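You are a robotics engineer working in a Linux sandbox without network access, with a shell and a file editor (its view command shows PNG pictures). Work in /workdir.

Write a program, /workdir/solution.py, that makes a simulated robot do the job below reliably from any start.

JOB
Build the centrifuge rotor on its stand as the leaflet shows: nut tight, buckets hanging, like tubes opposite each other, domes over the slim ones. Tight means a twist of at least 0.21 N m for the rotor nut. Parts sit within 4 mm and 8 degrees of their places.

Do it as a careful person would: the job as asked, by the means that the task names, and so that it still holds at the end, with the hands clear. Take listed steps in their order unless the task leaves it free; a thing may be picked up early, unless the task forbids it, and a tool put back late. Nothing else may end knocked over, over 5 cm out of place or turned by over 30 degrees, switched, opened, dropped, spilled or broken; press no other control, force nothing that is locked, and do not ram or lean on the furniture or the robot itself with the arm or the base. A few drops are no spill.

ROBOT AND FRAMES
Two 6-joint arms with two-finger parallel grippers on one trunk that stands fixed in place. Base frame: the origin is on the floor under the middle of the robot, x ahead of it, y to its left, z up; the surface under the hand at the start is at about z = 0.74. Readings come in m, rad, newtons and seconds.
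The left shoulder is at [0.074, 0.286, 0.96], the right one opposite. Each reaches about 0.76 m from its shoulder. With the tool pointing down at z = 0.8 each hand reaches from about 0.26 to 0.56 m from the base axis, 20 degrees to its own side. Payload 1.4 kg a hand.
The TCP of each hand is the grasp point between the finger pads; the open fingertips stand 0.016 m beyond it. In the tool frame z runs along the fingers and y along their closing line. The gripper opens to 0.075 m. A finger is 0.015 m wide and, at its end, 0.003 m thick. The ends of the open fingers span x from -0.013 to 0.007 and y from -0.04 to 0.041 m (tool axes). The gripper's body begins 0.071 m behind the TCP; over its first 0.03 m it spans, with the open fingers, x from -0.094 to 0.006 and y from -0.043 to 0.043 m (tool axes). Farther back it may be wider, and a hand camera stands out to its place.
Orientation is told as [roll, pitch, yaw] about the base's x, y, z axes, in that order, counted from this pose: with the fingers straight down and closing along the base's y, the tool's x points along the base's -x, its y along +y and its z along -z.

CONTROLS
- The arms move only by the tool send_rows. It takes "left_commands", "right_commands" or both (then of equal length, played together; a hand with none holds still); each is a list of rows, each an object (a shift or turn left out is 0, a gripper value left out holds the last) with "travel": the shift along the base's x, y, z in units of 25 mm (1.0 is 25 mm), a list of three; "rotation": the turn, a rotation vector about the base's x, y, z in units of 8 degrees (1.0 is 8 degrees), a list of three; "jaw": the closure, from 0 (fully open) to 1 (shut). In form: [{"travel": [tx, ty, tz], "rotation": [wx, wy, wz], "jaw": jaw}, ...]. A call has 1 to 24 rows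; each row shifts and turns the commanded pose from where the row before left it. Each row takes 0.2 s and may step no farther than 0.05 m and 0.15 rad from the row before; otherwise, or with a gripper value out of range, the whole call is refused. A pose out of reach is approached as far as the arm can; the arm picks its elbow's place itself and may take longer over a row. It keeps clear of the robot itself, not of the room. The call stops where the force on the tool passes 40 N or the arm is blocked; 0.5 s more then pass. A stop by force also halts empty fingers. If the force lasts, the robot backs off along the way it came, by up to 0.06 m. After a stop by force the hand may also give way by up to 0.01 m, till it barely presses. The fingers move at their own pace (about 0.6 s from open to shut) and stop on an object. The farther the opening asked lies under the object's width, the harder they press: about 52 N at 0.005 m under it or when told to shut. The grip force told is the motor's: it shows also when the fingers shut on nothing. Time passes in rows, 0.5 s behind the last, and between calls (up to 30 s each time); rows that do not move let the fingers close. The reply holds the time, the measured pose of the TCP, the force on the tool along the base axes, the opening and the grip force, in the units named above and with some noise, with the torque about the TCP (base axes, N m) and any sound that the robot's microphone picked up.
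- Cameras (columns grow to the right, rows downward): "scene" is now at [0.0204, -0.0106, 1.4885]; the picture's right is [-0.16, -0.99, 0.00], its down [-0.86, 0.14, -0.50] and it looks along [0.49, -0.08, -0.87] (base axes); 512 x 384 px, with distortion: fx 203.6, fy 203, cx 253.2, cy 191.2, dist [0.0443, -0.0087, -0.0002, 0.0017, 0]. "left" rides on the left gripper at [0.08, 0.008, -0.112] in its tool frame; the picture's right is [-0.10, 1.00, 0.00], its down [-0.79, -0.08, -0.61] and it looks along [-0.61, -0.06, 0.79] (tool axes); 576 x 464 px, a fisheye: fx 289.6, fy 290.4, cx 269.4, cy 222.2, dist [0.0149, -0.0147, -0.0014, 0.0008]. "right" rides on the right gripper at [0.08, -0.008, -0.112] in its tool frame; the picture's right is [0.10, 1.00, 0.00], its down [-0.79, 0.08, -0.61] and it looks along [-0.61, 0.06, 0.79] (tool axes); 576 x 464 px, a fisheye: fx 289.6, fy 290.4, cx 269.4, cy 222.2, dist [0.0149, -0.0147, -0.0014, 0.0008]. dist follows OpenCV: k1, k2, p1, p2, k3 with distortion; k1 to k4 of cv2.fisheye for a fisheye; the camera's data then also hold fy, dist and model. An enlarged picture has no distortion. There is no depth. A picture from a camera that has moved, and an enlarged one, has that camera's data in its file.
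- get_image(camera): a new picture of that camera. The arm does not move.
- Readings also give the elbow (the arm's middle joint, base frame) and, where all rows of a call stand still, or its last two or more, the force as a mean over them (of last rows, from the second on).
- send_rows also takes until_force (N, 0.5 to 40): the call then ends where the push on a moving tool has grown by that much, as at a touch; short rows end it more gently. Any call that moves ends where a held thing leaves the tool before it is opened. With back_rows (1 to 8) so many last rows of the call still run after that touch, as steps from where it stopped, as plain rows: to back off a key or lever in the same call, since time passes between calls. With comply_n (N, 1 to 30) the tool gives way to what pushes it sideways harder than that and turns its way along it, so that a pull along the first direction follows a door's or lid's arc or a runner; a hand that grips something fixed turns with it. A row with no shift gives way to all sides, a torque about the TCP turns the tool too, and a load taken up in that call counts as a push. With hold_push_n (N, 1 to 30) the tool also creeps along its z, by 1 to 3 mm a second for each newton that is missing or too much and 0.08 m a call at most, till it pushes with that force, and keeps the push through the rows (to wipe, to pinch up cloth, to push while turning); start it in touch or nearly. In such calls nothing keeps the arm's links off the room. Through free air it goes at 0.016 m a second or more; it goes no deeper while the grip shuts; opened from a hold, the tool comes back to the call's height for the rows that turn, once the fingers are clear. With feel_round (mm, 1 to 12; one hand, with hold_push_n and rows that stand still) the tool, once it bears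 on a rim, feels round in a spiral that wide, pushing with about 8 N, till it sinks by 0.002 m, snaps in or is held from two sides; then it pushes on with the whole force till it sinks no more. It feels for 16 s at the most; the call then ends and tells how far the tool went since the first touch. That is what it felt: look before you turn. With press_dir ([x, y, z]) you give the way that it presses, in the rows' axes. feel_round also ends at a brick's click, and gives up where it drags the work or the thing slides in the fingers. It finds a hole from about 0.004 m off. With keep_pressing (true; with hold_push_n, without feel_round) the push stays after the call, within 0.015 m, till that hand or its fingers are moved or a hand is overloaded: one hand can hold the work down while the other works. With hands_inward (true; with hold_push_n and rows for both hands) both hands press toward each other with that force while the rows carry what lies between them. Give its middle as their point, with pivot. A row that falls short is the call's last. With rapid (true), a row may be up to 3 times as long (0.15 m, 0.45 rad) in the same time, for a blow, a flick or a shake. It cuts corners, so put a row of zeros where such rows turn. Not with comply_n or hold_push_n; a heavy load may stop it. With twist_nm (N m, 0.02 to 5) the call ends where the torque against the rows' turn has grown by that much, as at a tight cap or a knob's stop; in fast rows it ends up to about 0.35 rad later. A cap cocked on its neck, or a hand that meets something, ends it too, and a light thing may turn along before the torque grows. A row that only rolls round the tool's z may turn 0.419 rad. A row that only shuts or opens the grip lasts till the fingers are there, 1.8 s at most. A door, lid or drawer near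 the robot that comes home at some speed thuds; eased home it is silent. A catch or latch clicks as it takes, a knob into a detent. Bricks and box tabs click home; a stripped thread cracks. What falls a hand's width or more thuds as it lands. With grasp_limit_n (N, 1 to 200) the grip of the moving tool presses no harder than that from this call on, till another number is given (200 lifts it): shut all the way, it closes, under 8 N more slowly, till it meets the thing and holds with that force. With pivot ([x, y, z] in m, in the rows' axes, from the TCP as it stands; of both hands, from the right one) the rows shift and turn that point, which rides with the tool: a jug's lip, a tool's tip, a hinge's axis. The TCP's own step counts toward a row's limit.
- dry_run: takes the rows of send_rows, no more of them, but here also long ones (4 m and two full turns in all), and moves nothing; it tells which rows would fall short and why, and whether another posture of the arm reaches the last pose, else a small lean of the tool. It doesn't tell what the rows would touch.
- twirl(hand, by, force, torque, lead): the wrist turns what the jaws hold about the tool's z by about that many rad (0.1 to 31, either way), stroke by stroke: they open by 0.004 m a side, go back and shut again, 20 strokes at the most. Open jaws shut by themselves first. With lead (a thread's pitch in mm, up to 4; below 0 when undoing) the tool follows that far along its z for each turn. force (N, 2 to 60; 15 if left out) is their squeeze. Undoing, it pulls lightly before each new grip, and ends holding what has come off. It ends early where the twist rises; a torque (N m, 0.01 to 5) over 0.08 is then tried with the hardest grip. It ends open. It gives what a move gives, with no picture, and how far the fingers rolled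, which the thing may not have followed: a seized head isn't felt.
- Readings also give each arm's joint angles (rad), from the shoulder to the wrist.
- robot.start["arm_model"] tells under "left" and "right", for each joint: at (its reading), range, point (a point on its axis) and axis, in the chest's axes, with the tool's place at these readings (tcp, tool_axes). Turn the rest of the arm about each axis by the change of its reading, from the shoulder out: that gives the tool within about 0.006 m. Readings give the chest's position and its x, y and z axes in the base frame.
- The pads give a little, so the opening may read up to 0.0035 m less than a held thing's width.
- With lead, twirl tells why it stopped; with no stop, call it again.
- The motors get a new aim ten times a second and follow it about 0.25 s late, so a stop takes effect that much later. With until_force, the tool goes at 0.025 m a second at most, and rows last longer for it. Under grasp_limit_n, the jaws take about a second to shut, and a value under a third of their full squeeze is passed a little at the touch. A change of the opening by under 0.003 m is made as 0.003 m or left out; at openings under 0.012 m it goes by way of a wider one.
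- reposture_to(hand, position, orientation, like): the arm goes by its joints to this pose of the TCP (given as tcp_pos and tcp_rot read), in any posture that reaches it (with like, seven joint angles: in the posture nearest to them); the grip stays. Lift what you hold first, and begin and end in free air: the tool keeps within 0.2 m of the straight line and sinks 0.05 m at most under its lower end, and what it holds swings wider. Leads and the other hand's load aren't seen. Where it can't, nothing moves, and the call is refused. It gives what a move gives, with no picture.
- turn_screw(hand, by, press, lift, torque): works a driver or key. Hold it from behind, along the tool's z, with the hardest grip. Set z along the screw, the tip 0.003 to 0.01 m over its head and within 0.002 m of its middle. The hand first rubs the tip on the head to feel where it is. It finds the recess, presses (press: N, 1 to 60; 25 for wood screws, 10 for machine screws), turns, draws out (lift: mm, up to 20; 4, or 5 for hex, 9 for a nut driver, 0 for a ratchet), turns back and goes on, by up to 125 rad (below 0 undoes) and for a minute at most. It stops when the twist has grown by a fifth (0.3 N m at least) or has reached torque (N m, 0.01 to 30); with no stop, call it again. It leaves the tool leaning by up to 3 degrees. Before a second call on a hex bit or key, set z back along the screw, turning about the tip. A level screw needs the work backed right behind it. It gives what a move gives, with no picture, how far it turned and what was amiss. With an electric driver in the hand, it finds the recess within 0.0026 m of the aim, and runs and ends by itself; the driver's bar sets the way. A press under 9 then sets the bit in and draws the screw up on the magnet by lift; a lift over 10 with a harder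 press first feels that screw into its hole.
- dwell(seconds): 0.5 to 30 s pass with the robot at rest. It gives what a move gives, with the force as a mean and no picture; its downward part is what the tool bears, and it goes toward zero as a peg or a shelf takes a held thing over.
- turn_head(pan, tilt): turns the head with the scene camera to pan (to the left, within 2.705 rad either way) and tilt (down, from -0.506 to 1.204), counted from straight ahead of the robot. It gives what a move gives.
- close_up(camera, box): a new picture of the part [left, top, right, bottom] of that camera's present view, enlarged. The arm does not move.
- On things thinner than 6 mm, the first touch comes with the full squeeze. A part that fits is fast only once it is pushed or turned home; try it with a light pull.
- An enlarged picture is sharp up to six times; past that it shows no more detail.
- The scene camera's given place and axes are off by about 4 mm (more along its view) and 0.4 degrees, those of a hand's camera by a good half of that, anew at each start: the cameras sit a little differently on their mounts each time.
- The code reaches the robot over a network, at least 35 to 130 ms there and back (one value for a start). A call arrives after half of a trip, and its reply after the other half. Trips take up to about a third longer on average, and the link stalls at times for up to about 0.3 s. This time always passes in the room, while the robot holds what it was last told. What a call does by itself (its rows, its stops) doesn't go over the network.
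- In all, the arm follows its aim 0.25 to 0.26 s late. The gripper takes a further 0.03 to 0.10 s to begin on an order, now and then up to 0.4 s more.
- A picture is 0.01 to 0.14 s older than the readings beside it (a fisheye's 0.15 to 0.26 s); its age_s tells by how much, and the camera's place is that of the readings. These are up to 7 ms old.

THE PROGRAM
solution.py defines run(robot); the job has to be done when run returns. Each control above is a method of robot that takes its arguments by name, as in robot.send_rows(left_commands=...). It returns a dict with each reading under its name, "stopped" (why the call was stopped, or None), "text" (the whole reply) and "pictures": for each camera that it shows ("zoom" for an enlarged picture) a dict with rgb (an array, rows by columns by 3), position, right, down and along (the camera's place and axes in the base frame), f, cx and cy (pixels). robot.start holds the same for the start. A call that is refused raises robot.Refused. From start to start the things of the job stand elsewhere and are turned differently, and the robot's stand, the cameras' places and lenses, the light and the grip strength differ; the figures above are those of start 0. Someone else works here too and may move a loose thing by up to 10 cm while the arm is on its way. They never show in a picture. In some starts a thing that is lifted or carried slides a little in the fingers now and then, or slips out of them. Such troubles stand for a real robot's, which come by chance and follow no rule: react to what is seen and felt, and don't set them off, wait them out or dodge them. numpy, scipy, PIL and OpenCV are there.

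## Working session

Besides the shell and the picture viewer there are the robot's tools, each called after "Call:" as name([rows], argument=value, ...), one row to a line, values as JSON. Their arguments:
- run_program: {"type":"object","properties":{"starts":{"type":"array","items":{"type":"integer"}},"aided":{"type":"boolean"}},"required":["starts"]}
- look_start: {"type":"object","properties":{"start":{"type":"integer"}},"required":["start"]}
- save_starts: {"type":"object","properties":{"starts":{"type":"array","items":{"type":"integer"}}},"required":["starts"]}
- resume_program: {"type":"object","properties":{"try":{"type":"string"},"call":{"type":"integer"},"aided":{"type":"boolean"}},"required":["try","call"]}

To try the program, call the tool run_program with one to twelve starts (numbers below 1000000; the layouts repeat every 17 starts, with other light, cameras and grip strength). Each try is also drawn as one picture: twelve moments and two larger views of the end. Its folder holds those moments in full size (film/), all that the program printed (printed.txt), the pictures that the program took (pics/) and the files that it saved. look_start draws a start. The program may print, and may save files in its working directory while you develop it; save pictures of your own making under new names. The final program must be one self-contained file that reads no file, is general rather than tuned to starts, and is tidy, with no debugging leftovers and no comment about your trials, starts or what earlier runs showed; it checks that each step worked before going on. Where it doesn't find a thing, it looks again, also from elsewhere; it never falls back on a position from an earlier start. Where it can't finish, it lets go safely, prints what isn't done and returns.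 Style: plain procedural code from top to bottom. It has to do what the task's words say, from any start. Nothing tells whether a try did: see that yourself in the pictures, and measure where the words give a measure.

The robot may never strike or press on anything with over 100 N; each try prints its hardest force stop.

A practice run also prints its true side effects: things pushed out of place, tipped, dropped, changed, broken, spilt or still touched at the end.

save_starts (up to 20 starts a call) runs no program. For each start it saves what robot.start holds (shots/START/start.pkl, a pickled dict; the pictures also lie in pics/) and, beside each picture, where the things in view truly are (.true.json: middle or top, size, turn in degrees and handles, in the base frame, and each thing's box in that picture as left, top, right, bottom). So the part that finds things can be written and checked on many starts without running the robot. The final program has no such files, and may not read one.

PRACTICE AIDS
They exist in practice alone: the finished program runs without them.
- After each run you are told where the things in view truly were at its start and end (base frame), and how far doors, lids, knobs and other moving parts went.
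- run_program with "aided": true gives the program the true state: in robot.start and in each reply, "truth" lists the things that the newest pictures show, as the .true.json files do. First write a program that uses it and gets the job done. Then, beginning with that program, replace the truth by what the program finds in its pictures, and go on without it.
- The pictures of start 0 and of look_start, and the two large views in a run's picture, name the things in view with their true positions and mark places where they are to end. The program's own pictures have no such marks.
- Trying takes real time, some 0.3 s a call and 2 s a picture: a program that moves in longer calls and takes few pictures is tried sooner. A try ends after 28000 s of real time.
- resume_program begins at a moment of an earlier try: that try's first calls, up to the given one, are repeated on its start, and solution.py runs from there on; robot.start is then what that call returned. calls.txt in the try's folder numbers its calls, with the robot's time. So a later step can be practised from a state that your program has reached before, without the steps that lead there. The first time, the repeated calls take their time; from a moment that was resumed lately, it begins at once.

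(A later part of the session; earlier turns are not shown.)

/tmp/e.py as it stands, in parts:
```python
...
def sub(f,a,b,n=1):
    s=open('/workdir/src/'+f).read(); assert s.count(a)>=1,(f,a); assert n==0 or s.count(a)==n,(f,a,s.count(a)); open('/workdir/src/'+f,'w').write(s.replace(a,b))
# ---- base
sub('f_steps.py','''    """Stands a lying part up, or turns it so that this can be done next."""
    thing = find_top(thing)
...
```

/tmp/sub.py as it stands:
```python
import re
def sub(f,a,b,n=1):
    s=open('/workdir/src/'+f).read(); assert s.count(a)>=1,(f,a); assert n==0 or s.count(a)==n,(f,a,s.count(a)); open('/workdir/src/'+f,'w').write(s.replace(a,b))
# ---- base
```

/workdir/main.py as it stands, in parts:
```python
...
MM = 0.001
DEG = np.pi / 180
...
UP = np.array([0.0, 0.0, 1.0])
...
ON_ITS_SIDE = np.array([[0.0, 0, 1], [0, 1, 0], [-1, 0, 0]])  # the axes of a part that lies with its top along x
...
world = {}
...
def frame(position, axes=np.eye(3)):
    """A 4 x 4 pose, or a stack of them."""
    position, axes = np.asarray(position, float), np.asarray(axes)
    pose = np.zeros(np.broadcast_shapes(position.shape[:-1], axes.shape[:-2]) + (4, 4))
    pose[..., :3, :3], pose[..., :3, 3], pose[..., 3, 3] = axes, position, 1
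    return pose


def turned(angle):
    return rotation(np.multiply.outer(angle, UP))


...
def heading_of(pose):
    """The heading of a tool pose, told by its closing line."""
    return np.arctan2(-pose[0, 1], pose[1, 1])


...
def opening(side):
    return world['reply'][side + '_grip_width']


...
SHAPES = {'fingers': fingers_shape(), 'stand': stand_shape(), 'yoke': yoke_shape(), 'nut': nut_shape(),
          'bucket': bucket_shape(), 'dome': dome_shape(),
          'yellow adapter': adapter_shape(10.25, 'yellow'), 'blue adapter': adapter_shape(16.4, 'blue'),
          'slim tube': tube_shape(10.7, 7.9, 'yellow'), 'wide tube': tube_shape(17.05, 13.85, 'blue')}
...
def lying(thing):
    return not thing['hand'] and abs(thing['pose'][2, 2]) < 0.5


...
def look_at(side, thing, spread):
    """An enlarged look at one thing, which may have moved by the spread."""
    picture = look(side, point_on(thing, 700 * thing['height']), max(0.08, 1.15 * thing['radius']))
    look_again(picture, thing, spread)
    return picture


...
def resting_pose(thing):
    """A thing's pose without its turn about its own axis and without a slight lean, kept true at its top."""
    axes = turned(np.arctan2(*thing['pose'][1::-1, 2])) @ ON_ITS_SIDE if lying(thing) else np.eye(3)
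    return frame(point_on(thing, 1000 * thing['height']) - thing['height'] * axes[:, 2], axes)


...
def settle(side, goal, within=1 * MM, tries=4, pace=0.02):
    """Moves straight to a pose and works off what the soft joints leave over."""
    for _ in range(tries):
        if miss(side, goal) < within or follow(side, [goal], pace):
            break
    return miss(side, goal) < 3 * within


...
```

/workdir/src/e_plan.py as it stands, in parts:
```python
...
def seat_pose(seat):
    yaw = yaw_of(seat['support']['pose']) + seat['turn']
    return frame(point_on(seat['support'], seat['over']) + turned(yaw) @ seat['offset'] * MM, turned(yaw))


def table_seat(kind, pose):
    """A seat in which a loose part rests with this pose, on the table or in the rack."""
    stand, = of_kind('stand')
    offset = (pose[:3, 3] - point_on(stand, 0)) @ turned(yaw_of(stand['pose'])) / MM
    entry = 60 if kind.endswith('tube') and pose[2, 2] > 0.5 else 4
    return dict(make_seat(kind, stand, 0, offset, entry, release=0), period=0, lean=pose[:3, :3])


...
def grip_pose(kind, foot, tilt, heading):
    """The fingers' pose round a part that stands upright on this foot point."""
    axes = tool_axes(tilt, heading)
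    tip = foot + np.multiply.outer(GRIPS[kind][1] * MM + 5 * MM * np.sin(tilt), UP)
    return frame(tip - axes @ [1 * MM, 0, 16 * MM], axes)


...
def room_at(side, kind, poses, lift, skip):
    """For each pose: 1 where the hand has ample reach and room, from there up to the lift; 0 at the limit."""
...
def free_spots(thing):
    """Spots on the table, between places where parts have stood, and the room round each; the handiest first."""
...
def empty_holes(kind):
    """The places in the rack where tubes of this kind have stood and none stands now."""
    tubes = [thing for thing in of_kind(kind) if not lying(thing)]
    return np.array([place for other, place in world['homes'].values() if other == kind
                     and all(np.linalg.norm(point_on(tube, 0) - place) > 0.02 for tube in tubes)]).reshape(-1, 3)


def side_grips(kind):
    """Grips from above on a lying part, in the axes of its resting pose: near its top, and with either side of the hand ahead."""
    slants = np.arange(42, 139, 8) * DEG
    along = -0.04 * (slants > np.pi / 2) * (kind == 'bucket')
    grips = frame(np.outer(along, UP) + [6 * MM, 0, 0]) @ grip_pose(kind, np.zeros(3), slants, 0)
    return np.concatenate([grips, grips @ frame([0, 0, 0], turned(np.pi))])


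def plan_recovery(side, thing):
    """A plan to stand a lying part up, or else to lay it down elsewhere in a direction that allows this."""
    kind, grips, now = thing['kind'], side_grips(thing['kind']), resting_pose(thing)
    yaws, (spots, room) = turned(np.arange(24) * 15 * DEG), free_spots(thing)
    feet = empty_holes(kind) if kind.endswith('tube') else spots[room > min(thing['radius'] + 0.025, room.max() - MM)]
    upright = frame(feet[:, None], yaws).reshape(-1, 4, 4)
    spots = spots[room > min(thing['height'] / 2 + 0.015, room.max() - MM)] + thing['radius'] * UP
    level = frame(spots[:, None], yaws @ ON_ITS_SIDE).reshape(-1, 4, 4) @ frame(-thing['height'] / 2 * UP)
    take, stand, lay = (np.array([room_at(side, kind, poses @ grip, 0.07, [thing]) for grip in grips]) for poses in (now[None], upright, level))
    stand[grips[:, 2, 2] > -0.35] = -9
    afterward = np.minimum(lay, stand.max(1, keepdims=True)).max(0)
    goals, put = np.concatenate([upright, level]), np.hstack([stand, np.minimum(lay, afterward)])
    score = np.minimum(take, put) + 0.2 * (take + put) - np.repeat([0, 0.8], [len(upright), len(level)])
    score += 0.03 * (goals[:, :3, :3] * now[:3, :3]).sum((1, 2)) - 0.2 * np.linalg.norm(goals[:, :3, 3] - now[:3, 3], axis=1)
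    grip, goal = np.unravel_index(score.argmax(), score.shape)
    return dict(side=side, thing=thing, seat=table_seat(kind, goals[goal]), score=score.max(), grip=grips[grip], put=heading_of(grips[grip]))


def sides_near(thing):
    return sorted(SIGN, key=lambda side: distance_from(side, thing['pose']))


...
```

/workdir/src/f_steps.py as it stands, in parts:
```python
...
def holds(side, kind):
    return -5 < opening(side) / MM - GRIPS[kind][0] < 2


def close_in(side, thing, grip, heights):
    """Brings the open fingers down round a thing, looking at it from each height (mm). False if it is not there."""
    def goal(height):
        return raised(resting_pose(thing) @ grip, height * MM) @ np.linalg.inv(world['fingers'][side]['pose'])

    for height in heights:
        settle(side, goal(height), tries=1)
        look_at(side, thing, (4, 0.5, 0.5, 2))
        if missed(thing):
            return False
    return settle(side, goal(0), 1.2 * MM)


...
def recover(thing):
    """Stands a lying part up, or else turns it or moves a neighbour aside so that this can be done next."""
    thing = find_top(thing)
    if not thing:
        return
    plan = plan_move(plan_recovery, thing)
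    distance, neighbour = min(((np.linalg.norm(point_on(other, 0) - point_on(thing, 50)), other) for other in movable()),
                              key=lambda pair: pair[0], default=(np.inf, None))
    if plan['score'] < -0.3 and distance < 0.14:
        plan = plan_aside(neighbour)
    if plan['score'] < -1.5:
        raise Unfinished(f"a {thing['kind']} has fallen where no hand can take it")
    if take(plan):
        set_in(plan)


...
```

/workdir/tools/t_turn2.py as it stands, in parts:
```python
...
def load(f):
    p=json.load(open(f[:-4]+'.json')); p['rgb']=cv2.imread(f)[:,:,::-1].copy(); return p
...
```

```bash
cd /workdir; head -70 runs/024_start4/log.txt | cut -c1-260; grep -c . runs/024_start4/log.txt; grep "^==" runs/024_start4/log.txt | cut -c1-150 | head -40
```

```text
  c526 t936 l n16 d[-127.2 344.6 -19.1] r[9.1 22.2 -22.7] -> [258.5 449.4 1021.3] F[-0.6 -0.9 -1.2] T[0.04 -0.01 -0.01] w75.0  stops so far: 1
  c527 t939 r n10 d[55.4 165.8 20.5] r[-0.0 -6.2 0.1] -> [309.5 -280.2 1041.0] F[0.0 -0.4 -0.3] T[-0.01 0.04 -0.01] w75.0  stops so far: 1
L528 r f289 corr[-0.1 -0.4 0.0 -0.1 -0.2 0.0] fi1:90 st2:51 bl3:71 bl4:88 do7:69 do8:55 nu9:86 wi10:74 sl11:68 sl12:66 yo13:49 bu14:64 bu16:69 bu17:52 bu18:50
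L529 r f756 corr[0.2 -0.2 -0.4 0.1 0.0 -0.0] st2:55 bl4:93 do7:81 do8:70 yo13:75 bu14:72 bu16:70
L530 r f289 corr[-0.4 -0.0 0.4 -0.0 -0.1 0.0] fi1:90 st2:50 bl3:71 bl4:86 do7:70 do8:53 nu9:86 wi10:71 sl11:65 sl12:69 yo13:46 bu14:64 bu16:68 bu17:45 bu18:48 ye19:82
  c531 t946 r n13 d[68.9 94.3 -130.6] r[-4.5 -9.1 -47.4] -> [379.6 -185.3 908.5] F[-0.3 -0.7 -0.2] T[-0.01 -0.04 0.00] w75.0  stops so far: 1
L532 r f689 corr[0.7 -0.3 -0.7 -0.2 -0.0 0.1] do7:84 do8:73 yo13:86 bu14:88 ye19:96
== take c532 right dome score1.37 tilt23 take35 put-10 seat [413.0 -368.1 740.0] axis [0.0 0.0 1.0]
  c533 t952 r n19 d[-76.3 -71.9 -46.5] r[0.7 0.5 82.4] -> [306.2 -258.6 863.3] F[1.0 0.0 -0.6] T[0.00 -0.04 0.00] w66.1  stops so far: 1
L534 r f289 corr[-0.8 0.8 -0.7 0.1 -0.1 0.1] st2:58 do7:71 do8:78 sl12:74 yo13:56 bu14:71 wi15:80 bu16:65 bu17:50 bu18:81 ye20:80
  c535 t955 r n5 d[-0.7 -0.0 -34.8] r[0.2 -0.2 0.7] -> [304.5 -257.0 828.7] F[-0.6 0.2 0.3] T[-0.03 0.03 0.01] w66.1  stops so far: 1
L536 r f497 corr[0.2 -1.1 -0.4 -0.1 -0.0 -0.0] st2:47 do7:83 do8:80 bu14:54 ye20:84
  c537 t957 r n5 d[0.2 0.4 -32.5] r[0.3 0.0 0.3] -> [306.8 -257.7 796.8] F[0.5 0.0 0.9] T[-0.02 -0.01 0.01] w66.1  stops so far: 1
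L538 r f460 corr[-1.0 0.3 0.5 -0.1 -0.0 0.0] st2:47 do7:80 do8:80 bu14:54 bu17:68 bu18:70 ye20:84
  c539 t959 r n4 d[-0.6 -0.4 -3.3] r[0.0 0.4 -0.1] -> [304.7 -258.0 792.9] F[-0.2 0.1 -0.1] T[-0.03 0.03 -0.01] w66.1  stops so far: 1
  c540 t960 r n4 d[0.6 0.2 1.1] r[0.1 -0.0 -0.1] -> [304.6 -257.7 792.9] F[-1.4 0.0 0.6] T[0.01 0.00 -0.04] w66.1  stops so far: 1
  c541 t962 r n4 d[0.6 -0.1 1.1] r[0.1 -0.0 -0.2] -> [303.6 -258.1 793.0] F[-1.0 0.2 0.0] T[-0.01 -0.01 0.01] w66.1  stops so far: 1
  c542 t963 r n4 d[1.7 0.3 1.1] r[-0.2 -0.3 -0.1] -> [306.1 -257.5 794.6] F[-0.6 0.2 -0.4] T[-0.02 -0.01 -0.03] w66.1  stops so far: 1
  c543 t965 r n1 d[0.0 0.0 0.0] r[0.0 0.0 0.0] -> [306.5 -257.9 795.0] F[1.8 0.5 -0.9] T[-0.01 -0.01 0.00] w51.2  stops so far: 1
== take -> True
== set_in c543 right dome score1.37 tilt23 take35 put-10 seat [413.3 -368.0 740.7] axis [0.0 0.0 1.0]
  c544 t967 r n4 d[0.3 -0.0 29.8] r[0.0 -0.0 0.0] -> [305.2 -256.9 823.8] F[-1.0 0.0 -1.1] T[0.01 -0.04 0.00] w51.2  stops so far: 1
  c545 t970 r n13 d[101.4 -112.3 1.6] r[-0.8 -0.9 -45.4] -> [410.4 -365.3 825.4] F[0.4 -0.4 0.2] T[0.06 -0.02 0.02] w51.2  stops so far: 1
  c546 t971 r n4 d[-0.4 -2.5 -9.3] r[0.1 0.4 -0.4] -> [407.9 -367.5 815.1] F[-1.0 -0.2 0.2] T[0.01 0.01 0.02] w51.2  stops so far: 1
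L547 r f521 corr[0.4 0.6 -0.2 -0.1 -0.0 0.0] do7:80 do8:81
     held dome at [411.4 -367.7 790.1] lean[0.3 -0.2] yaw-45.2 inhand[-5.2 -0.4 -3.6 23.8 -0.2] ([0.406, -0.365, 0.79], -124.0, 1)
  c548 t973 r n4 d[1.7 -0.5 -7.3] r[-0.2 -0.3 -0.0] -> [413.1 -367.5 810.1] F[0.0 1.3 1.2] T[-0.02 0.03 -0.02] w51.2  stops so far: 1
  c549 t975 r n4 d[-3.1 0.3 -2.5] r[-0.1 0.7 0.2] -> [410.1 -367.6 806.9] F[1.0 -0.2 -0.2] T[0.05 0.03 0.01] w51.2  stops so far: 1
L550 r f532 corr[0.4 -0.3 0.6 -0.1 -0.0 0.1] do7:77 do8:81
     held dome at [413.8 -368.9 782.8] lean[-0.2 0.1] yaw-45.3 inhand[-5.3 -0.4 -3.6 23.8 -0.2] ([0.408, -0.366, 0.783], -124.0, 0)
  c551 t977 r n5 d[-0.5 0.6 -8.0] r[0.1 0.2 0.1] -> [408.1 -367.2 799.6] F[-0.1 0.4 0.1] T[0.03 0.01 -0.02] w51.2  stops so far: 1
  c552 t978 r n4 d[1.9 -0.1 -4.1] r[-0.1 -0.6 0.1] -> [411.7 -368.0 796.0] F[-0.2 -0.1 0.1] T[0.01 -0.04 0.01] w51.2  stops so far: 1
L553 r f521 corr[0.2 -0.1 -0.0 -0.1 -0.1 0.0] do7:71 do8:79
     held dome at [415.3 -369.1 771.3] lean[-0.3 0.2] yaw-45.3 inhand[-5.3 -0.4 -3.6 23.9 -0.1] ([0.41, -0.366, 0.771], -124.0, 0)
  c554 t980 r n1 d[0.0 0.0 0.0] r[0.0 0.0 0.0] -> [411.6 -368.5 796.0] F[-0.1 0.2 0.6] T[-0.01 0.01 0.01] w66.1  stops so far: 1
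  c555 t982 r n5 d[0.3 0.0 40.0] r[0.0 0.0 0.0] -> [411.7 -368.5 833.6] F[1.0 -1.0 0.2] T[-0.02 0.00 -0.01] w66.1  stops so far: 1
L556 r f491 corr[-1.6 0.7 0.1 -0.0 0.0 -0.3] do8:76 ye20:80
== set_in -> True
   OFF dome [3.6 0.2 0.6] match 0.7671232876712328
   dome           est [414.2 -370.3 771.0] lean[-0.5 -0.4] yaw -45.2 | ([0.411, -0.368, 0.77], -124.0, 0, [0.74, 0.8])
   stand          est [474.7 -90.8 804.6] lean[0.0 -0.0] yaw 63.4 | ([0.474, -0.09, 0.804], -118.0, 0, [0.74, 0.869])
  c557 t985 r n12 d[-27.8 183.1 76.0] r[0.1 -0.2 -37.8] -> [378.6 -186.0 911.5] F[-1.3 -1.1 0.1] T[-0.01 0.01 -0.01] w75.0  stops so far: 1
L558 r f694 corr[0.8 -2.4 -0.0 -0.3 -0.1 0.0] do7:86 do8:80 yo13:90 bu14:90 ye20:95
== take c558 right yellow adapter score-0.52 tilt42 take-180 put-180 LYING seat [437.3 -276.3 740.0] axis [0.0 0.0 1.0]
  c559 t990 r n10 d[-0.6 8.4 -2.8] r[-22.3 -12.3 -24.8] -> [377.3 -182.0 907.7] F[0.4 -0.8 0.3] T[0.04 0.02 -0.01] w57.1  stops so far: 1
L560 r f289 corr[2.5 -0.2 -0.2 0.0 -0.1 0.0] bl4:66 ye5:88 do7:66 do8:65 nu9:89 wi10:79 sl11:57 sl12:64 yo13:73 bu14:74 wi15:25 bu17:66 ye21:86
  c561 t993 r n9 d[-2.0 0.3 -102.0] r[-0.5 0.1 0.4] -> [382.6 -186.1 836.2] F[-4.0 -0.8 11.9] T[0.31 -0.41 0.11] w56.6  stops so far: 1
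L562 r f510 corr[-0.0 -1.6 2.1 -0.3 0.0 0.2] do7:78 do8:69 sl11:62 yo13:84 bu14:39 wi15:67 ye21:94
  c563 t996 r n7 d[-4.1 5.7 -70.2] r[3.2 1.3 -1.9] -> [380.1 -196.0 842.7] F[0.5 0.9 0.0] T[0.00 0.00 0.03] w57.1 stopped in row 5 (right hand): the force on the tool passed its limit at 45 N (the readings are from after the stop); the commanded pose is now th
L564 r f475 corr[2.9 2.9 -3.9 1.3 -0.5 -0.4] do7:48 do8:67 sl11:63 yo13:80 bu14:73 wi15:67 ye21:89
  c565 t998 r n7 d[-4.7 10.6 -72.8] r[7.9 1.2 -4.8] -> [383.0 -192.9 828.8] F[-10.7 0.7 28.9] T[0.81 -1.06 0.47] w56.3  stops so far: 2, the hardest at 45 N
  c566 t999 r n7 d[-4.6 10.4 -62.7] r[6.6 1.9 -4.0] -> [381.6 -199.4 840.0] F[-0.5 0.5 0.0] T[-0.03 0.03 0.03] w57.1 stopped in row 3 (right hand): the force on the tool passed its limit at 48 N (the readings are from after the stop); the commanded pose is now
  c567 t1002 r n7 d[0.6 -0.3 67.2] r[-0.0 0.0 -0.0] -> [385.3 -194.4 891.8] F[-0.2 -0.2 0.2] T[0.01 -0.02 0.03] w57.1  stops so far: 3, the hardest at 48 N
== take -> False
  c568 t1003 r n4 d[0.1 -0.1 14.7] r[-0.0 0.0 -0.0] -> [384.8 -194.7 907.3] F[0.0 0.2 -0.2] T[0.01 0.00 0.00] w57.1  stops so far: 3, the hardest at 48 N
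  c569 t1007 r n19 d[-75.2 -86.3 130.7] r[26.6 36.9 65.1] -> [307.3 -277.7 1041.4] F[-0.9 0.1 -1.2] T[-0.04 -0.03 0.00] w75.0  stops so far: 3, the hardest at 48 N
L570 r f289 corr[-1.6 -0.3 1.6 -0.2 -0.2 0.0] fi1:93 st2:54 bl3:66 bl4:86 do7:62 do8:67 nu9:79 wi10:73 sl11:64 sl12:68 yo13:51 bu14:62 bu16:69 bu17:47 bu18:48
L571 r f754 corr[0.0 -0.1 -0.7 0.1 0.0 -0.0] st2:20 bl4:89 do7:82 do8:100 yo13:79 bu14:73 bu16:74
L572 r f289 corr[-0.2 -0.0 0.5 -0.0 -0.1 -0.0] fi1:92 st2:52 bl3:63 bl4:89 do7:65 do8:74 nu9:85 wi10:75 sl11:70 sl12:66 yo13:48 bu14:68 bu16:70 bu17:41 bu18:48 ye22:84
  c573 t1013 r n12 d[71.3 92.9 -133.3] r[-3.9 -9.5 -47.2] -> [376.1 -184.9 908.7] F[-0.8 -0.1 -0.3] T[0.00 0.02 0.01] w75.0  stops so far: 3, the hardest at 48 N
L574 r f700 corr[0.2 -1.9 -0.3 -0.2 0.0 -0.0] do7:82 do8:80 yo13:90 bu14:95 ye22:96
== take c574 right yellow adapter score-0.51 tilt42 take-180 put-180 LYING seat [409.8 -271.6 740.0] axis [0.0 0.0 1.0]
  c575 t1018 r n10 d[2.1 7.1 -0.1] r[-22.9 -12.3 -25.4] -> [378.1 -180.6 906.8] F[-1.7 -1.0 -0.3] T[-0.01 0.01 -0.03] w57.1  stops so far: 3, the hardest at 48 N
L576 r f289 corr[2.0 -0.3 -0.1 0.0 -0.1 -0.0] bl4:63 ye5:83 do7:64 do8:70 nu9:89 wi10:78 sl11:46 sl12:60 yo13:70 bu14:72 wi15:65 bu17:63 ye23:85
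  c577 t1021 r n9 d[-2.2 -0.8 -101.3] r[-0.6 0.2 0.4] -> [383.7 -184.2 837.6] F[-4.2 1.7 12.6] T[0.26 -0.44 0.11] w56.8  stops so far: 3, the hardest at 48 N
L578 r f518 corr[-0.1 -1.1 2.2 -0.4 0.0 0.2] do7:75 do8:70 sl11:67 yo13:89 bu14:62 wi15:70 ye23:94
  c579 t1023 r n7 d[-4.9 3.4 -71.6] r[2.5 1.3 -1.6] -> [381.5 -194.2 842.7] F[1.1 1.5 -0.4] T[-0.04 0.02 0.04] w57.1 stopped in row 5 (right hand): the force on the tool passed its limit at 45 N (the readings are from after the stop); the commanded pose is now
L580 r f483 corr[1.8 2.6 -3.3 0.9 -0.3 -0.4] do7:73 do8:70 sl11:65 yo13:82 bu14:71 wi15:65 ye23:91
  c581 t1026 r n7 d[-4.8 9.2 -73.5] r[7.3 1.3 -4.7] -> [383.7 -191.6 829.8] F[-10.4 1.3 30.7] T[0.85 -1.02 0.37] w56.3  stops so far: 4, the hardest at 48 N
  c582 t1027 r n7 d[-5.0 9.2 -63.8] r[6.4 1.4 -3.7] -> [382.8 -196.2 839.8] F[0.0 0.6 0.9] T[-0.04 0.00 0.00] w57.1 stopped in row 3 (right hand): the force on the tool passed its limit at 45 N (the readings are from after the stop); the commanded pose is now 
298
== take c532 right dome score1.37 tilt23 take35 put-10 seat [413.0 -368.1 740.0] axis [0.0 0.0 1.0]
== take -> True
== set_in c543 right dome score1.37 tilt23 take35 put-10 seat [413.3 -368.0 740.7] axis [0.0 0.0 1.0]
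== set_in -> True
== take c558 right yellow adapter score-0.52 tilt42 take-180 put-180 LYING seat [437.3 -276.3 740.0] axis [0.0 0.0 1.0]
== take -> False
== take c574 right yellow adapter score-0.51 tilt42 take-180 put-180 LYING seat [409.8 -271.6 740.0] axis [0.0 0.0 1.0]
== take -> False
== take c590 right yellow adapter score-0.52 tilt42 take-180 put-180 LYING seat [409.8 -271.4 740.0] axis [0.0 0.0 1.0]
== take -> False
== take c606 right yellow adapter score-0.49 tilt50 take-180 put-180 LYING seat [325.8 -179.2 740.0] axis [0.0 0.0 1.0]
== take -> False
== take c622 right yellow adapter score-0.48 tilt50 take-180 put-180 LYING seat [325.8 -179.2 740.0] axis [0.0 0.0 1.0]
== take -> False
== take c638 right yellow adapter score-0.44 tilt50 take-180 put-180 LYING seat [326.0 -179.2 740.0] axis [0.0 0.0 1.0]
== take -> False
== take c654 right yellow adapter score-0.43 tilt50 take-180 put-180 LYING seat [325.9 -179.2 740.0] axis [0.0 0.0 1.0]
== take -> False
== take c670 right yellow adapter score-0.41 tilt50 take-180 put-180 LYING seat [325.8 -179.2 740.0] axis [0.0 0.0 1.0]
== take -> False
== take c686 right yellow adapter score-0.40 tilt50 take-180 put-180 LYING seat [325.9 -179.2 740.0] axis [0.0 0.0 1.0]
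== take -> False
== take c702 right yellow adapter score-0.37 tilt50 take-180 put-180 LYING seat [325.9 -179.2 740.0] axis [0.0 0.0 1.0]
== take -> False
== take c718 right yellow adapter score-0.27 tilt50 take-180 put-180 LYING seat [326.0 -179.2 740.0] axis [0.0 0.0 1.0]
== take -> False
== take c734 right yellow adapter score-0.34 tilt50 take-180 put-180 LYING seat [326.0 -179.2 740.0] axis [0.0 0.0 1.0]
== take -> False
== take c750 right yellow adapter score-0.31 tilt50 take-180 put-180 LYING seat [326.1 -179.2 740.0] axis [0.0 0.0 1.0]
== take -> False
```

```bash
cd /workdir; cat /tmp/sub.py > /tmp/e.py; cat >> /tmp/e.py <<'EOF'
s=open('/workdir/src/e_plan.py').read()
a=s.index("def side_grips"); b=s.index("def sides_near")
s=s[:a]+'''def side_grips(kind):
    """Grips from above on a lying part, in the axes of its resting pose: at its top or further down, the hand either way round."""
    slants = np.arange(42, 139, 8) * DEG
    top = grip_pose(kind, np.array([6 * MM, 0, 0]), slants[slants < (np.pi / 2 if kind == 'bucket' else np.pi)], 0)
    below = grip_pose(kind, np.array([6 * MM, 0, -0.55 * SHAPES[kind]['height']]), slants, 0)
    grips = top if kind == 'dome' else np.concatenate([top, below])
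    return np.concatenate([grips, grips @ frame([0, 0, 0], turned(np.pi))])


def plan_recovery(side, thing):
    """A plan to stand a lying part up, or else to lay it down elsewhere in a direction that allows this."""
    kind, grips, now = thing['kind'], side_grips(thing['kind']), resting_pose(thing)
    yaws, (spots, room) = turned(np.arange(24) * 15 * DEG), free_spots(thing)
    feet = empty_holes(kind) if kind.endswith('tube') else spots[room > min(thing['radius'] + 0.025, room.max() - MM)]
    upright = frame(feet[:, None], yaws).reshape(-1, 4, 4)
    spots = spots[room > min(thing['height'] / 2 + 0.015, room.max() - MM)] + thing['radius'] * UP
    level = frame(spots[:, None], yaws @ ON_ITS_SIDE).reshape(-1, 4, 4) @ frame(-thing['height'] / 2 * UP)
    take, stand, lay = (np.array([room_at(side, kind, poses @ grip, 0.07, [thing]) for grip in grips]) for poses in (now[None], upright, level))
    stand[(grips[:, 2, 2] > -0.35) | (grips[:, 2, 3] < thing['height'] / 2)] = -9
    afterward = np.minimum(lay, stand.max(1, keepdims=True)).max(0)
    goals, put = np.concatenate([upright, level]), np.hstack([stand, np.minimum(lay, afterward)])
    least = np.minimum(np.minimum(take, put), np.repeat([1, 0.4], [len(upright), len(level)]))
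    ease = 0.01 * (goals[:, :3, :3] * now[:3, :3]).sum((1, 2)) - 0.1 * np.linalg.norm(goals[:, :3, 3] - now[:3, 3], axis=1)
    grip, goal = np.unravel_index((least + 0.1 * (take + put) + ease).argmax(), least.shape)
    return dict(side=side, thing=thing, seat=table_seat(kind, goals[goal]), score=least[grip, goal], grip=grips[grip], put=heading_of(grips[grip]))


'''+s[b:]
open('/workdir/src/e_plan.py','w').write(s)
sub('f_steps.py',"plan['score'] < -0.3 and distance < 0.14","plan['score'] < 0.1 and distance < 0.14")
sub('f_steps.py',"plan['score'] < -1.5","plan['score'] < -0.15")
sub('f_steps.py',"return -5 < opening(side)","return -9 < opening(side)")
sub('f_steps.py',"""        settle(side, goal(height), tries=1)
        look_at(side, thing, (4, 0.5, 0.5, 2))
""","""        if not settle(side, goal(height), 5 * MM, tries=1):
            return False
        look_at(side, thing, (4, 0.5, 0.5, 2))
""")
EOF
python /tmp/e.py; python tools/build.py; cd tools; python - <<'EOF'
from dev import *
import re,glob
# how far did close_in's single moves miss in earlier runs?
M.world.update(pickle.load(open('/workdir/runs/024_start4/ck/532.pkl','rb')))
th=[t for t in M.world['things'] if t['kind']!='fingers' and M.lying(t)][0]
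for side in M.SIGN:
    p=M.plan_recovery(side,th); print(side,p['score'],p['grip'][:3,3],np.degrees(np.arccos(-p['grip'][2,2])),np.degrees(p['put']),M.seat_pose(p['seat'])[:3,3],p['seat']['lean'][:,2])
EOF
python t_rec.py 022_start4 525 'yellow adapter' 5; python t_rec.py 022_start16 600 'wide tube' 5
```

```text
left -0.6198331693554551 [-0.   0.   0.1] 42.0 -180.0 [ 0.45 -0.31  0.76] [-0.97  0.26  0.  ]
right 0.4 [-0.01  0.    0.03] 89.99999999999999 -180.0 [ 0.44 -0.32  0.76] [-0.87  0.5   0.  ]
[ 0.39 -0.43] psi  -41:
      r s 0.40 take tilt   0 head  -19 cl 19 r 0.72 -> lay at [ 0.35 -0.4 ] put tilt   0 head  -57  path room 0.53 top 0.846 1.7s
      r s 1.00 take tilt -24 head  -56 cl 53 r 0.51 -> UP  at [ 0.41 -0.38] put tilt  65 head  -62  path room 0.28 top 0.891 1.7s
[ 0.43 -0.43] psi -162:
      r s 1.00 take tilt  48 head   41 cl 29 r 0.67 -> UP  at [ 0.45 -0.43] put tilt -42 head  107  path room 0.54 top 0.900 1.7s
[ 0.43 -0.36] psi  -63:
      r s 0.40 take tilt  15 head  -50 cl 16 r 1.03 -> lay at [ 0.41 -0.3 ] put tilt  15 head  -76  path room 0.72 top 0.849 1.7s
      r s 1.00 take tilt -31 head  -74 cl 36 r 0.52 -> UP  at [ 0.41 -0.3 ] put tilt  58 head  -60  path room 0.46 top 0.864 1.7s
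[ 0.38 -0.31] psi  107:
      r s 0.40 take tilt  40 head  -70 cl 18 r 0.63 -> lay at [ 0.42 -0.4 ] put tilt  40 head  -66  path room 0.63 top 0.841 1.7s
      r s 1.00 take tilt  40 head  -74 cl 19 r 0.55 -> UP  at [ 0.42 -0.39] put tilt -50 head -104  path room 0.55 top 0.865 1.7s
[ 0.32 -0.03] psi -149:
      r s 0.40 take tilt  48 head  -14 cl  9 r 0.33 -> lay at [0.42 0.09] put tilt  48 head  -19  path room 0.49 top 0.894 1.0s
      l s 1.00 take tilt -31 head -107 cl 16 r 0.52 -> UP  at [0.42 0.11] put tilt  58 head  -77  path room 0.33 top 0.864 1.3s
[ 0.5  -0.24] psi -100:
      r s-0.49 take tilt   8 head   70 cl -7 r 0.62 -> lay at [ 0.44 -0.27] put tilt   8 head   75  path room 0.29 top 0.903 2.1s
      r s 1.00 take tilt -40 head  -95 cl 18 r 0.82 -> UP  at [ 0.43 -0.29] put tilt  50 head  -62  path room 0.65 top 0.865 1.6s
[ 0.37 -0.27] psi  107:
      r s 0.40 take tilt   0 head  -75 cl 19 r 0.87 -> lay at [ 0.42 -0.37] put tilt   0 head  -69  path room 0.67 top 0.848 1.5s
      r s 1.00 take tilt  24 head  -78 cl 16 r 0.61 -> UP  at [ 0.41 -0.37] put tilt -66 head -107  path room 0.38 top 0.862 1.5s
[ 0.42 -0.45] psi  -28:
      r s 0.40 take tilt  31 head   -5 cl 21 r 1.08 -> lay at [ 0.35 -0.4 ] put tilt  31 head  -59  path room 0.94 top 0.844 1.5s
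      r s 1.00 take tilt -24 head  -56 cl 53 r 0.51 -> UP  at [ 0.41 -0.38] put tilt  65 head  -62  path room 0.28 top 0.891 1.6s
[ 0.34 -0.06] psi  118:
      r s 1.00 take tilt -24 head   71 cl 28 r 0.56 -> UP  at [ 0.4  -0.28] put tilt  66 head   58  path room 0.18 top 0.929 1.2s
[ 0.36 -0.21] psi  -87:
      r s 0.40 take tilt  16 head   75 cl  6 r 0.74 -> lay at [ 0.4  -0.25] put tilt  16 head   88  path room 0.50 top 0.884 1.4s
      r s 1.00 take tilt -40 head  -82 cl 18 r 0.59 -> UP  at [ 0.4  -0.28] put tilt  50 head  -63  path room 0.41 top 0.865 1.5s
[ 0.33 -0.45] psi -109:
      r s 1.00 take tilt -40 head  -72 cl 18 r 0.49 -> UP  at [ 0.35 -0.44] put tilt  50 head  -64  path room 0.31 top 0.892 1.7s
[ 0.32 -0.43] psi -126:
      r s 1.00 take tilt -40 head  -89 cl 18 r 0.83 -> UP  at [ 0.39 -0.42] put tilt  50 head  -70  path room 0.57 top 0.896 1.7s
[ 0.41 -0.29] psi  -29:
      r s 0.40 take tilt  24 head  -29 cl 17 r 1.06 -> lay at [ 0.38 -0.26] put tilt  24 head  -68  path room 0.80 top 0.844 1.7s
      r s 1.00 take tilt -24 head  -66 cl 28 r 0.59 -> UP  at [ 0.4  -0.28] put tilt  65 head  -63  path room 0.35 top 0.898 1.5s
[ 0.44 -0.33] psi -163:
      r s 1.00 take tilt  40 head   24 cl 19 r 0.58 -> UP  at [ 0.44 -0.35] put tilt -50 head  111  path room 0.54 top 0.892 1.5s
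112.46875
[ 0.39 -0.43] psi  -41:
      r s 0.40 take tilt   8 head  -18 cl 16 r 0.92 -> lay at [ 0.37 -0.35] put tilt   8 head  -63  path room 0.76 top 0.821 1.0s
      r s 1.00 take tilt -24 head  -62 cl 37 r 0.55 -> UP  at [ 0.56 -0.29] put tilt  66 head  -46  path room 0.48 top 1.001 0.8s
[ 0.43 -0.43] psi -162:
      r s 0.40 take tilt  48 head   43 cl 25 r 0.65 -> lay at [ 0.47 -0.41] put tilt  48 head   76  path room 0.45 top 0.837 1.1s
      r s 1.00 take tilt -32 head -103 cl 31 r 0.59 -> UP  at [ 0.56 -0.29] put tilt  58 head  -46  path room 0.59 top 1.002 1.1s
[ 0.58 -0.16] psi  -95:
      r s-0.12 take tilt -16 head -112 cl  2 r 0.14 -> lay at [ 0.47 -0.19] put tilt -16 head -113  path room -0.07 top 0.917 1.4s
      r s 1.00 take tilt -32 head -103 cl 31 r 0.59 -> UP  at [ 0.56 -0.29] put tilt  58 head  -46  path room 0.59 top 1.000 1.0s
[ 0.43 -0.36] psi  -63:
      r s 0.40 take tilt  15 head  -48 cl 18 r 1.03 -> lay at [ 0.42 -0.3 ] put tilt  15 head  -74  path room 0.75 top 0.850 0.9s
      r s 1.00 take tilt -24 head  -72 cl 37 r 0.59 -> UP  at [ 0.56 -0.29] put tilt  66 head  -46  path room 0.52 top 1.000 1.0s
[ 0.45 -0.22] psi  -94:
      r s 1.00 take tilt -31 head  -97 cl 27 r 0.70 -> UP  at [ 0.56 -0.29] put tilt  58 head  -46  path room 0.47 top 1.000 1.0s
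[ 0.32 -0.03] psi -149:
      r s 0.40 take tilt  48 head  -14 cl 14 r 0.35 -> lay at [ 0.48 -0.19] put tilt  48 head   51  path room 0.56 top 0.899 1.3s
      r s 0.95 take tilt -31 head -120 cl 19 r 0.25 -> UP  at [ 0.56 -0.29] put tilt  58 head  -46  path room 0.25 top 1.000 1.1s
[ 0.5  -0.24] psi -100:
      r s 0.35 take tilt  -8 head -109 cl  5 r 0.29 -> lay at [ 0.46 -0.21] put tilt  -8 head -111  path room 0.27 top 0.849 1.1s
      r s 1.00 take tilt -32 head -101 cl 31 r 0.65 -> UP  at [ 0.56 -0.29] put tilt  58 head  -46  path room 0.64 top 1.000 1.0s
[ 0.42 -0.45] psi  -28:
      r s 0.40 take tilt   0 head   -6 cl 20 r 0.77 -> lay at [ 0.39 -0.34] put tilt   0 head  -75  path room 0.51 top 0.850 1.1s
      r s 1.00 take tilt -24 head  -65 cl 37 r 0.55 -> UP  at [ 0.56 -0.29] put tilt  66 head  -46  path room 0.48 top 1.001 1.0s
[ 0.34 -0.06] psi  118:
      r s 1.00 take tilt -24 head   69 cl 37 r 0.54 -> UP  at [ 0.56 -0.29] put tilt  66 head   -1  path room 0.23 top 0.999 0.9s
[ 0.45 -0.2 ] psi -141:
      r s 0.40 take tilt   0 head   27 cl 13 r 0.85 -> lay at [ 0.48 -0.2 ] put tilt   0 head   59  path room 0.37 top 0.910 1.0s
      r s 1.00 take tilt -31 head -119 cl 24 r 0.27 -> UP  at [ 0.56 -0.29] put tilt  58 head  -46  path room 0.27 top 1.000 1.0s
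[ 0.33 -0.45] psi -109:
      r s 1.00 take tilt -31 head  -71 cl 31 r 0.59 -> UP  at [ 0.56 -0.29] put tilt  58 head  -46  path room 0.53 top 1.002 1.0s
[ 0.44 -0.25] psi   60:
      r s 0.40 take tilt  24 head   47 cl 16 r 1.16 -> lay at [ 0.41 -0.41] put tilt  24 head   76  path room 0.65 top 0.812 0.9s
      r s 1.00 take tilt -24 head   75 cl 25 r 0.62 -> UP  at [ 0.56 -0.29] put tilt  66 head   -1  path room 0.51 top 0.999 1.0s
[ 0.42 -0.18] psi   85:
      r s 0.40 take tilt  24 head   70 cl 19 r 0.77 -> lay at [ 0.41 -0.41] put tilt  24 head   86  path room 0.46 top 0.888 1.0s
      r s 1.00 take tilt -24 head   75 cl 25 r 0.62 -> UP  at [ 0.56 -0.29] put tilt  66 head   -1  path room 0.51 top 0.999 1.0s
[ 0.32 -0.43] psi -126:
      r s 1.00 take tilt -31 head  -88 cl 31 r 0.90 -> UP  at [ 0.56 -0.29] put tilt  58 head  -46  path room 0.69 top 1.002 1.0s
102.22265625
```

Call:
resume_program(try="022_start4", call=525, aided=true)

```text
start 4: the program ran to its end; ended at 1078 s after 98 calls; force stops 0; side effects: none; picture: runs/025_start4/film.png
truly, at the start (base frame, m): rotor stand middle [0.474, -0.09, 0.804], turned -118.0 degrees; rotor yoke middle [0.393, 0.125, 0.755], turned -98.0 degrees; rotor bucket middle [0.538, 0.305, 0.784], turned -95.0 degrees; blue tube adapter middle [0.328, -0.132, 0.787], turned -77.0 degrees; wide spin tube middle [0.543, -0.28, 0.803], turned -91.0 degrees; rotor bucket middle [0.66, 0.231, 0.784], turned -60.0 degrees; yellow tube adapter middle [0.453, -0.401, 0.787], turned -91.0 degrees; slim spin tube middle [0.542, -0.338, 0.803], turned -91.0 degrees; aerosol dome middle [0.306, -0.25, 0.77], turned -79.0 degrees; rotor bucket middle [0.577, 0.14, 0.784], turned -86.0 degrees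; blue tube adapter middle [0.34, -0.511, 0.787], turned -82.0 degrees; wide spin tube middle [0.54, -0.396, 0.803], turned -91.0 degrees; rotor bucket middle [0.566, 0.04, 0.784], turned -85.0 degrees; yellow tube adapter middle [0.446, -0.324, 0.787], turned -84.0 degrees; slim spin tube middle [0.539, -0.454, 0.803], turned -91.0 degrees; aerosol dome middle [0.304, -0.344, 0.77], turned -79.0 degrees
truly, at the end (base frame, m): rotor stand middle [0.474, -0.09, 0.804], turned -118.0 degrees; rotor yoke middle [0.474, -0.09, 0.84], turned -118.0 degrees; rotor bucket middle [0.408, -0.055, 0.814], turned 152.0 degrees; blue tube adapter middle [0.439, -0.155, 0.822], turned -87.0 degrees; wide spin tube middle [0.543, -0.28, 0.803], turned -91.0 degrees; rotor bucket middle [0.54, -0.125, 0.814], turned -28.0 degrees; yellow tube adapter middle [0.54, -0.125, 0.822], turned -55.0 degrees; slim spin tube middle [0.542, -0.338, 0.803], turned -91.0 degrees; aerosol dome middle [0.305, -0.251, 0.77], turned -79.0 degrees; rotor bucket middle [0.509, -0.024, 0.814], turned -118.0 degrees; blue tube adapter middle [0.51, -0.024, 0.822], turned -17.0 degrees; rotor bucket middle [0.439, -0.156, 0.814], turned -118.0 degrees; yellow tube adapter middle [0.408, -0.054, 0.822], turned -177.0 degrees; aerosol dome middle [0.304, -0.344, 0.77], turned -79.0 degrees; rotor nut middle [0.474, -0.09, 0.864], turned 20.0 degrees; leaflet middle [0.756, -0.051, 0.873], turned -92.0 degrees
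DONE
```

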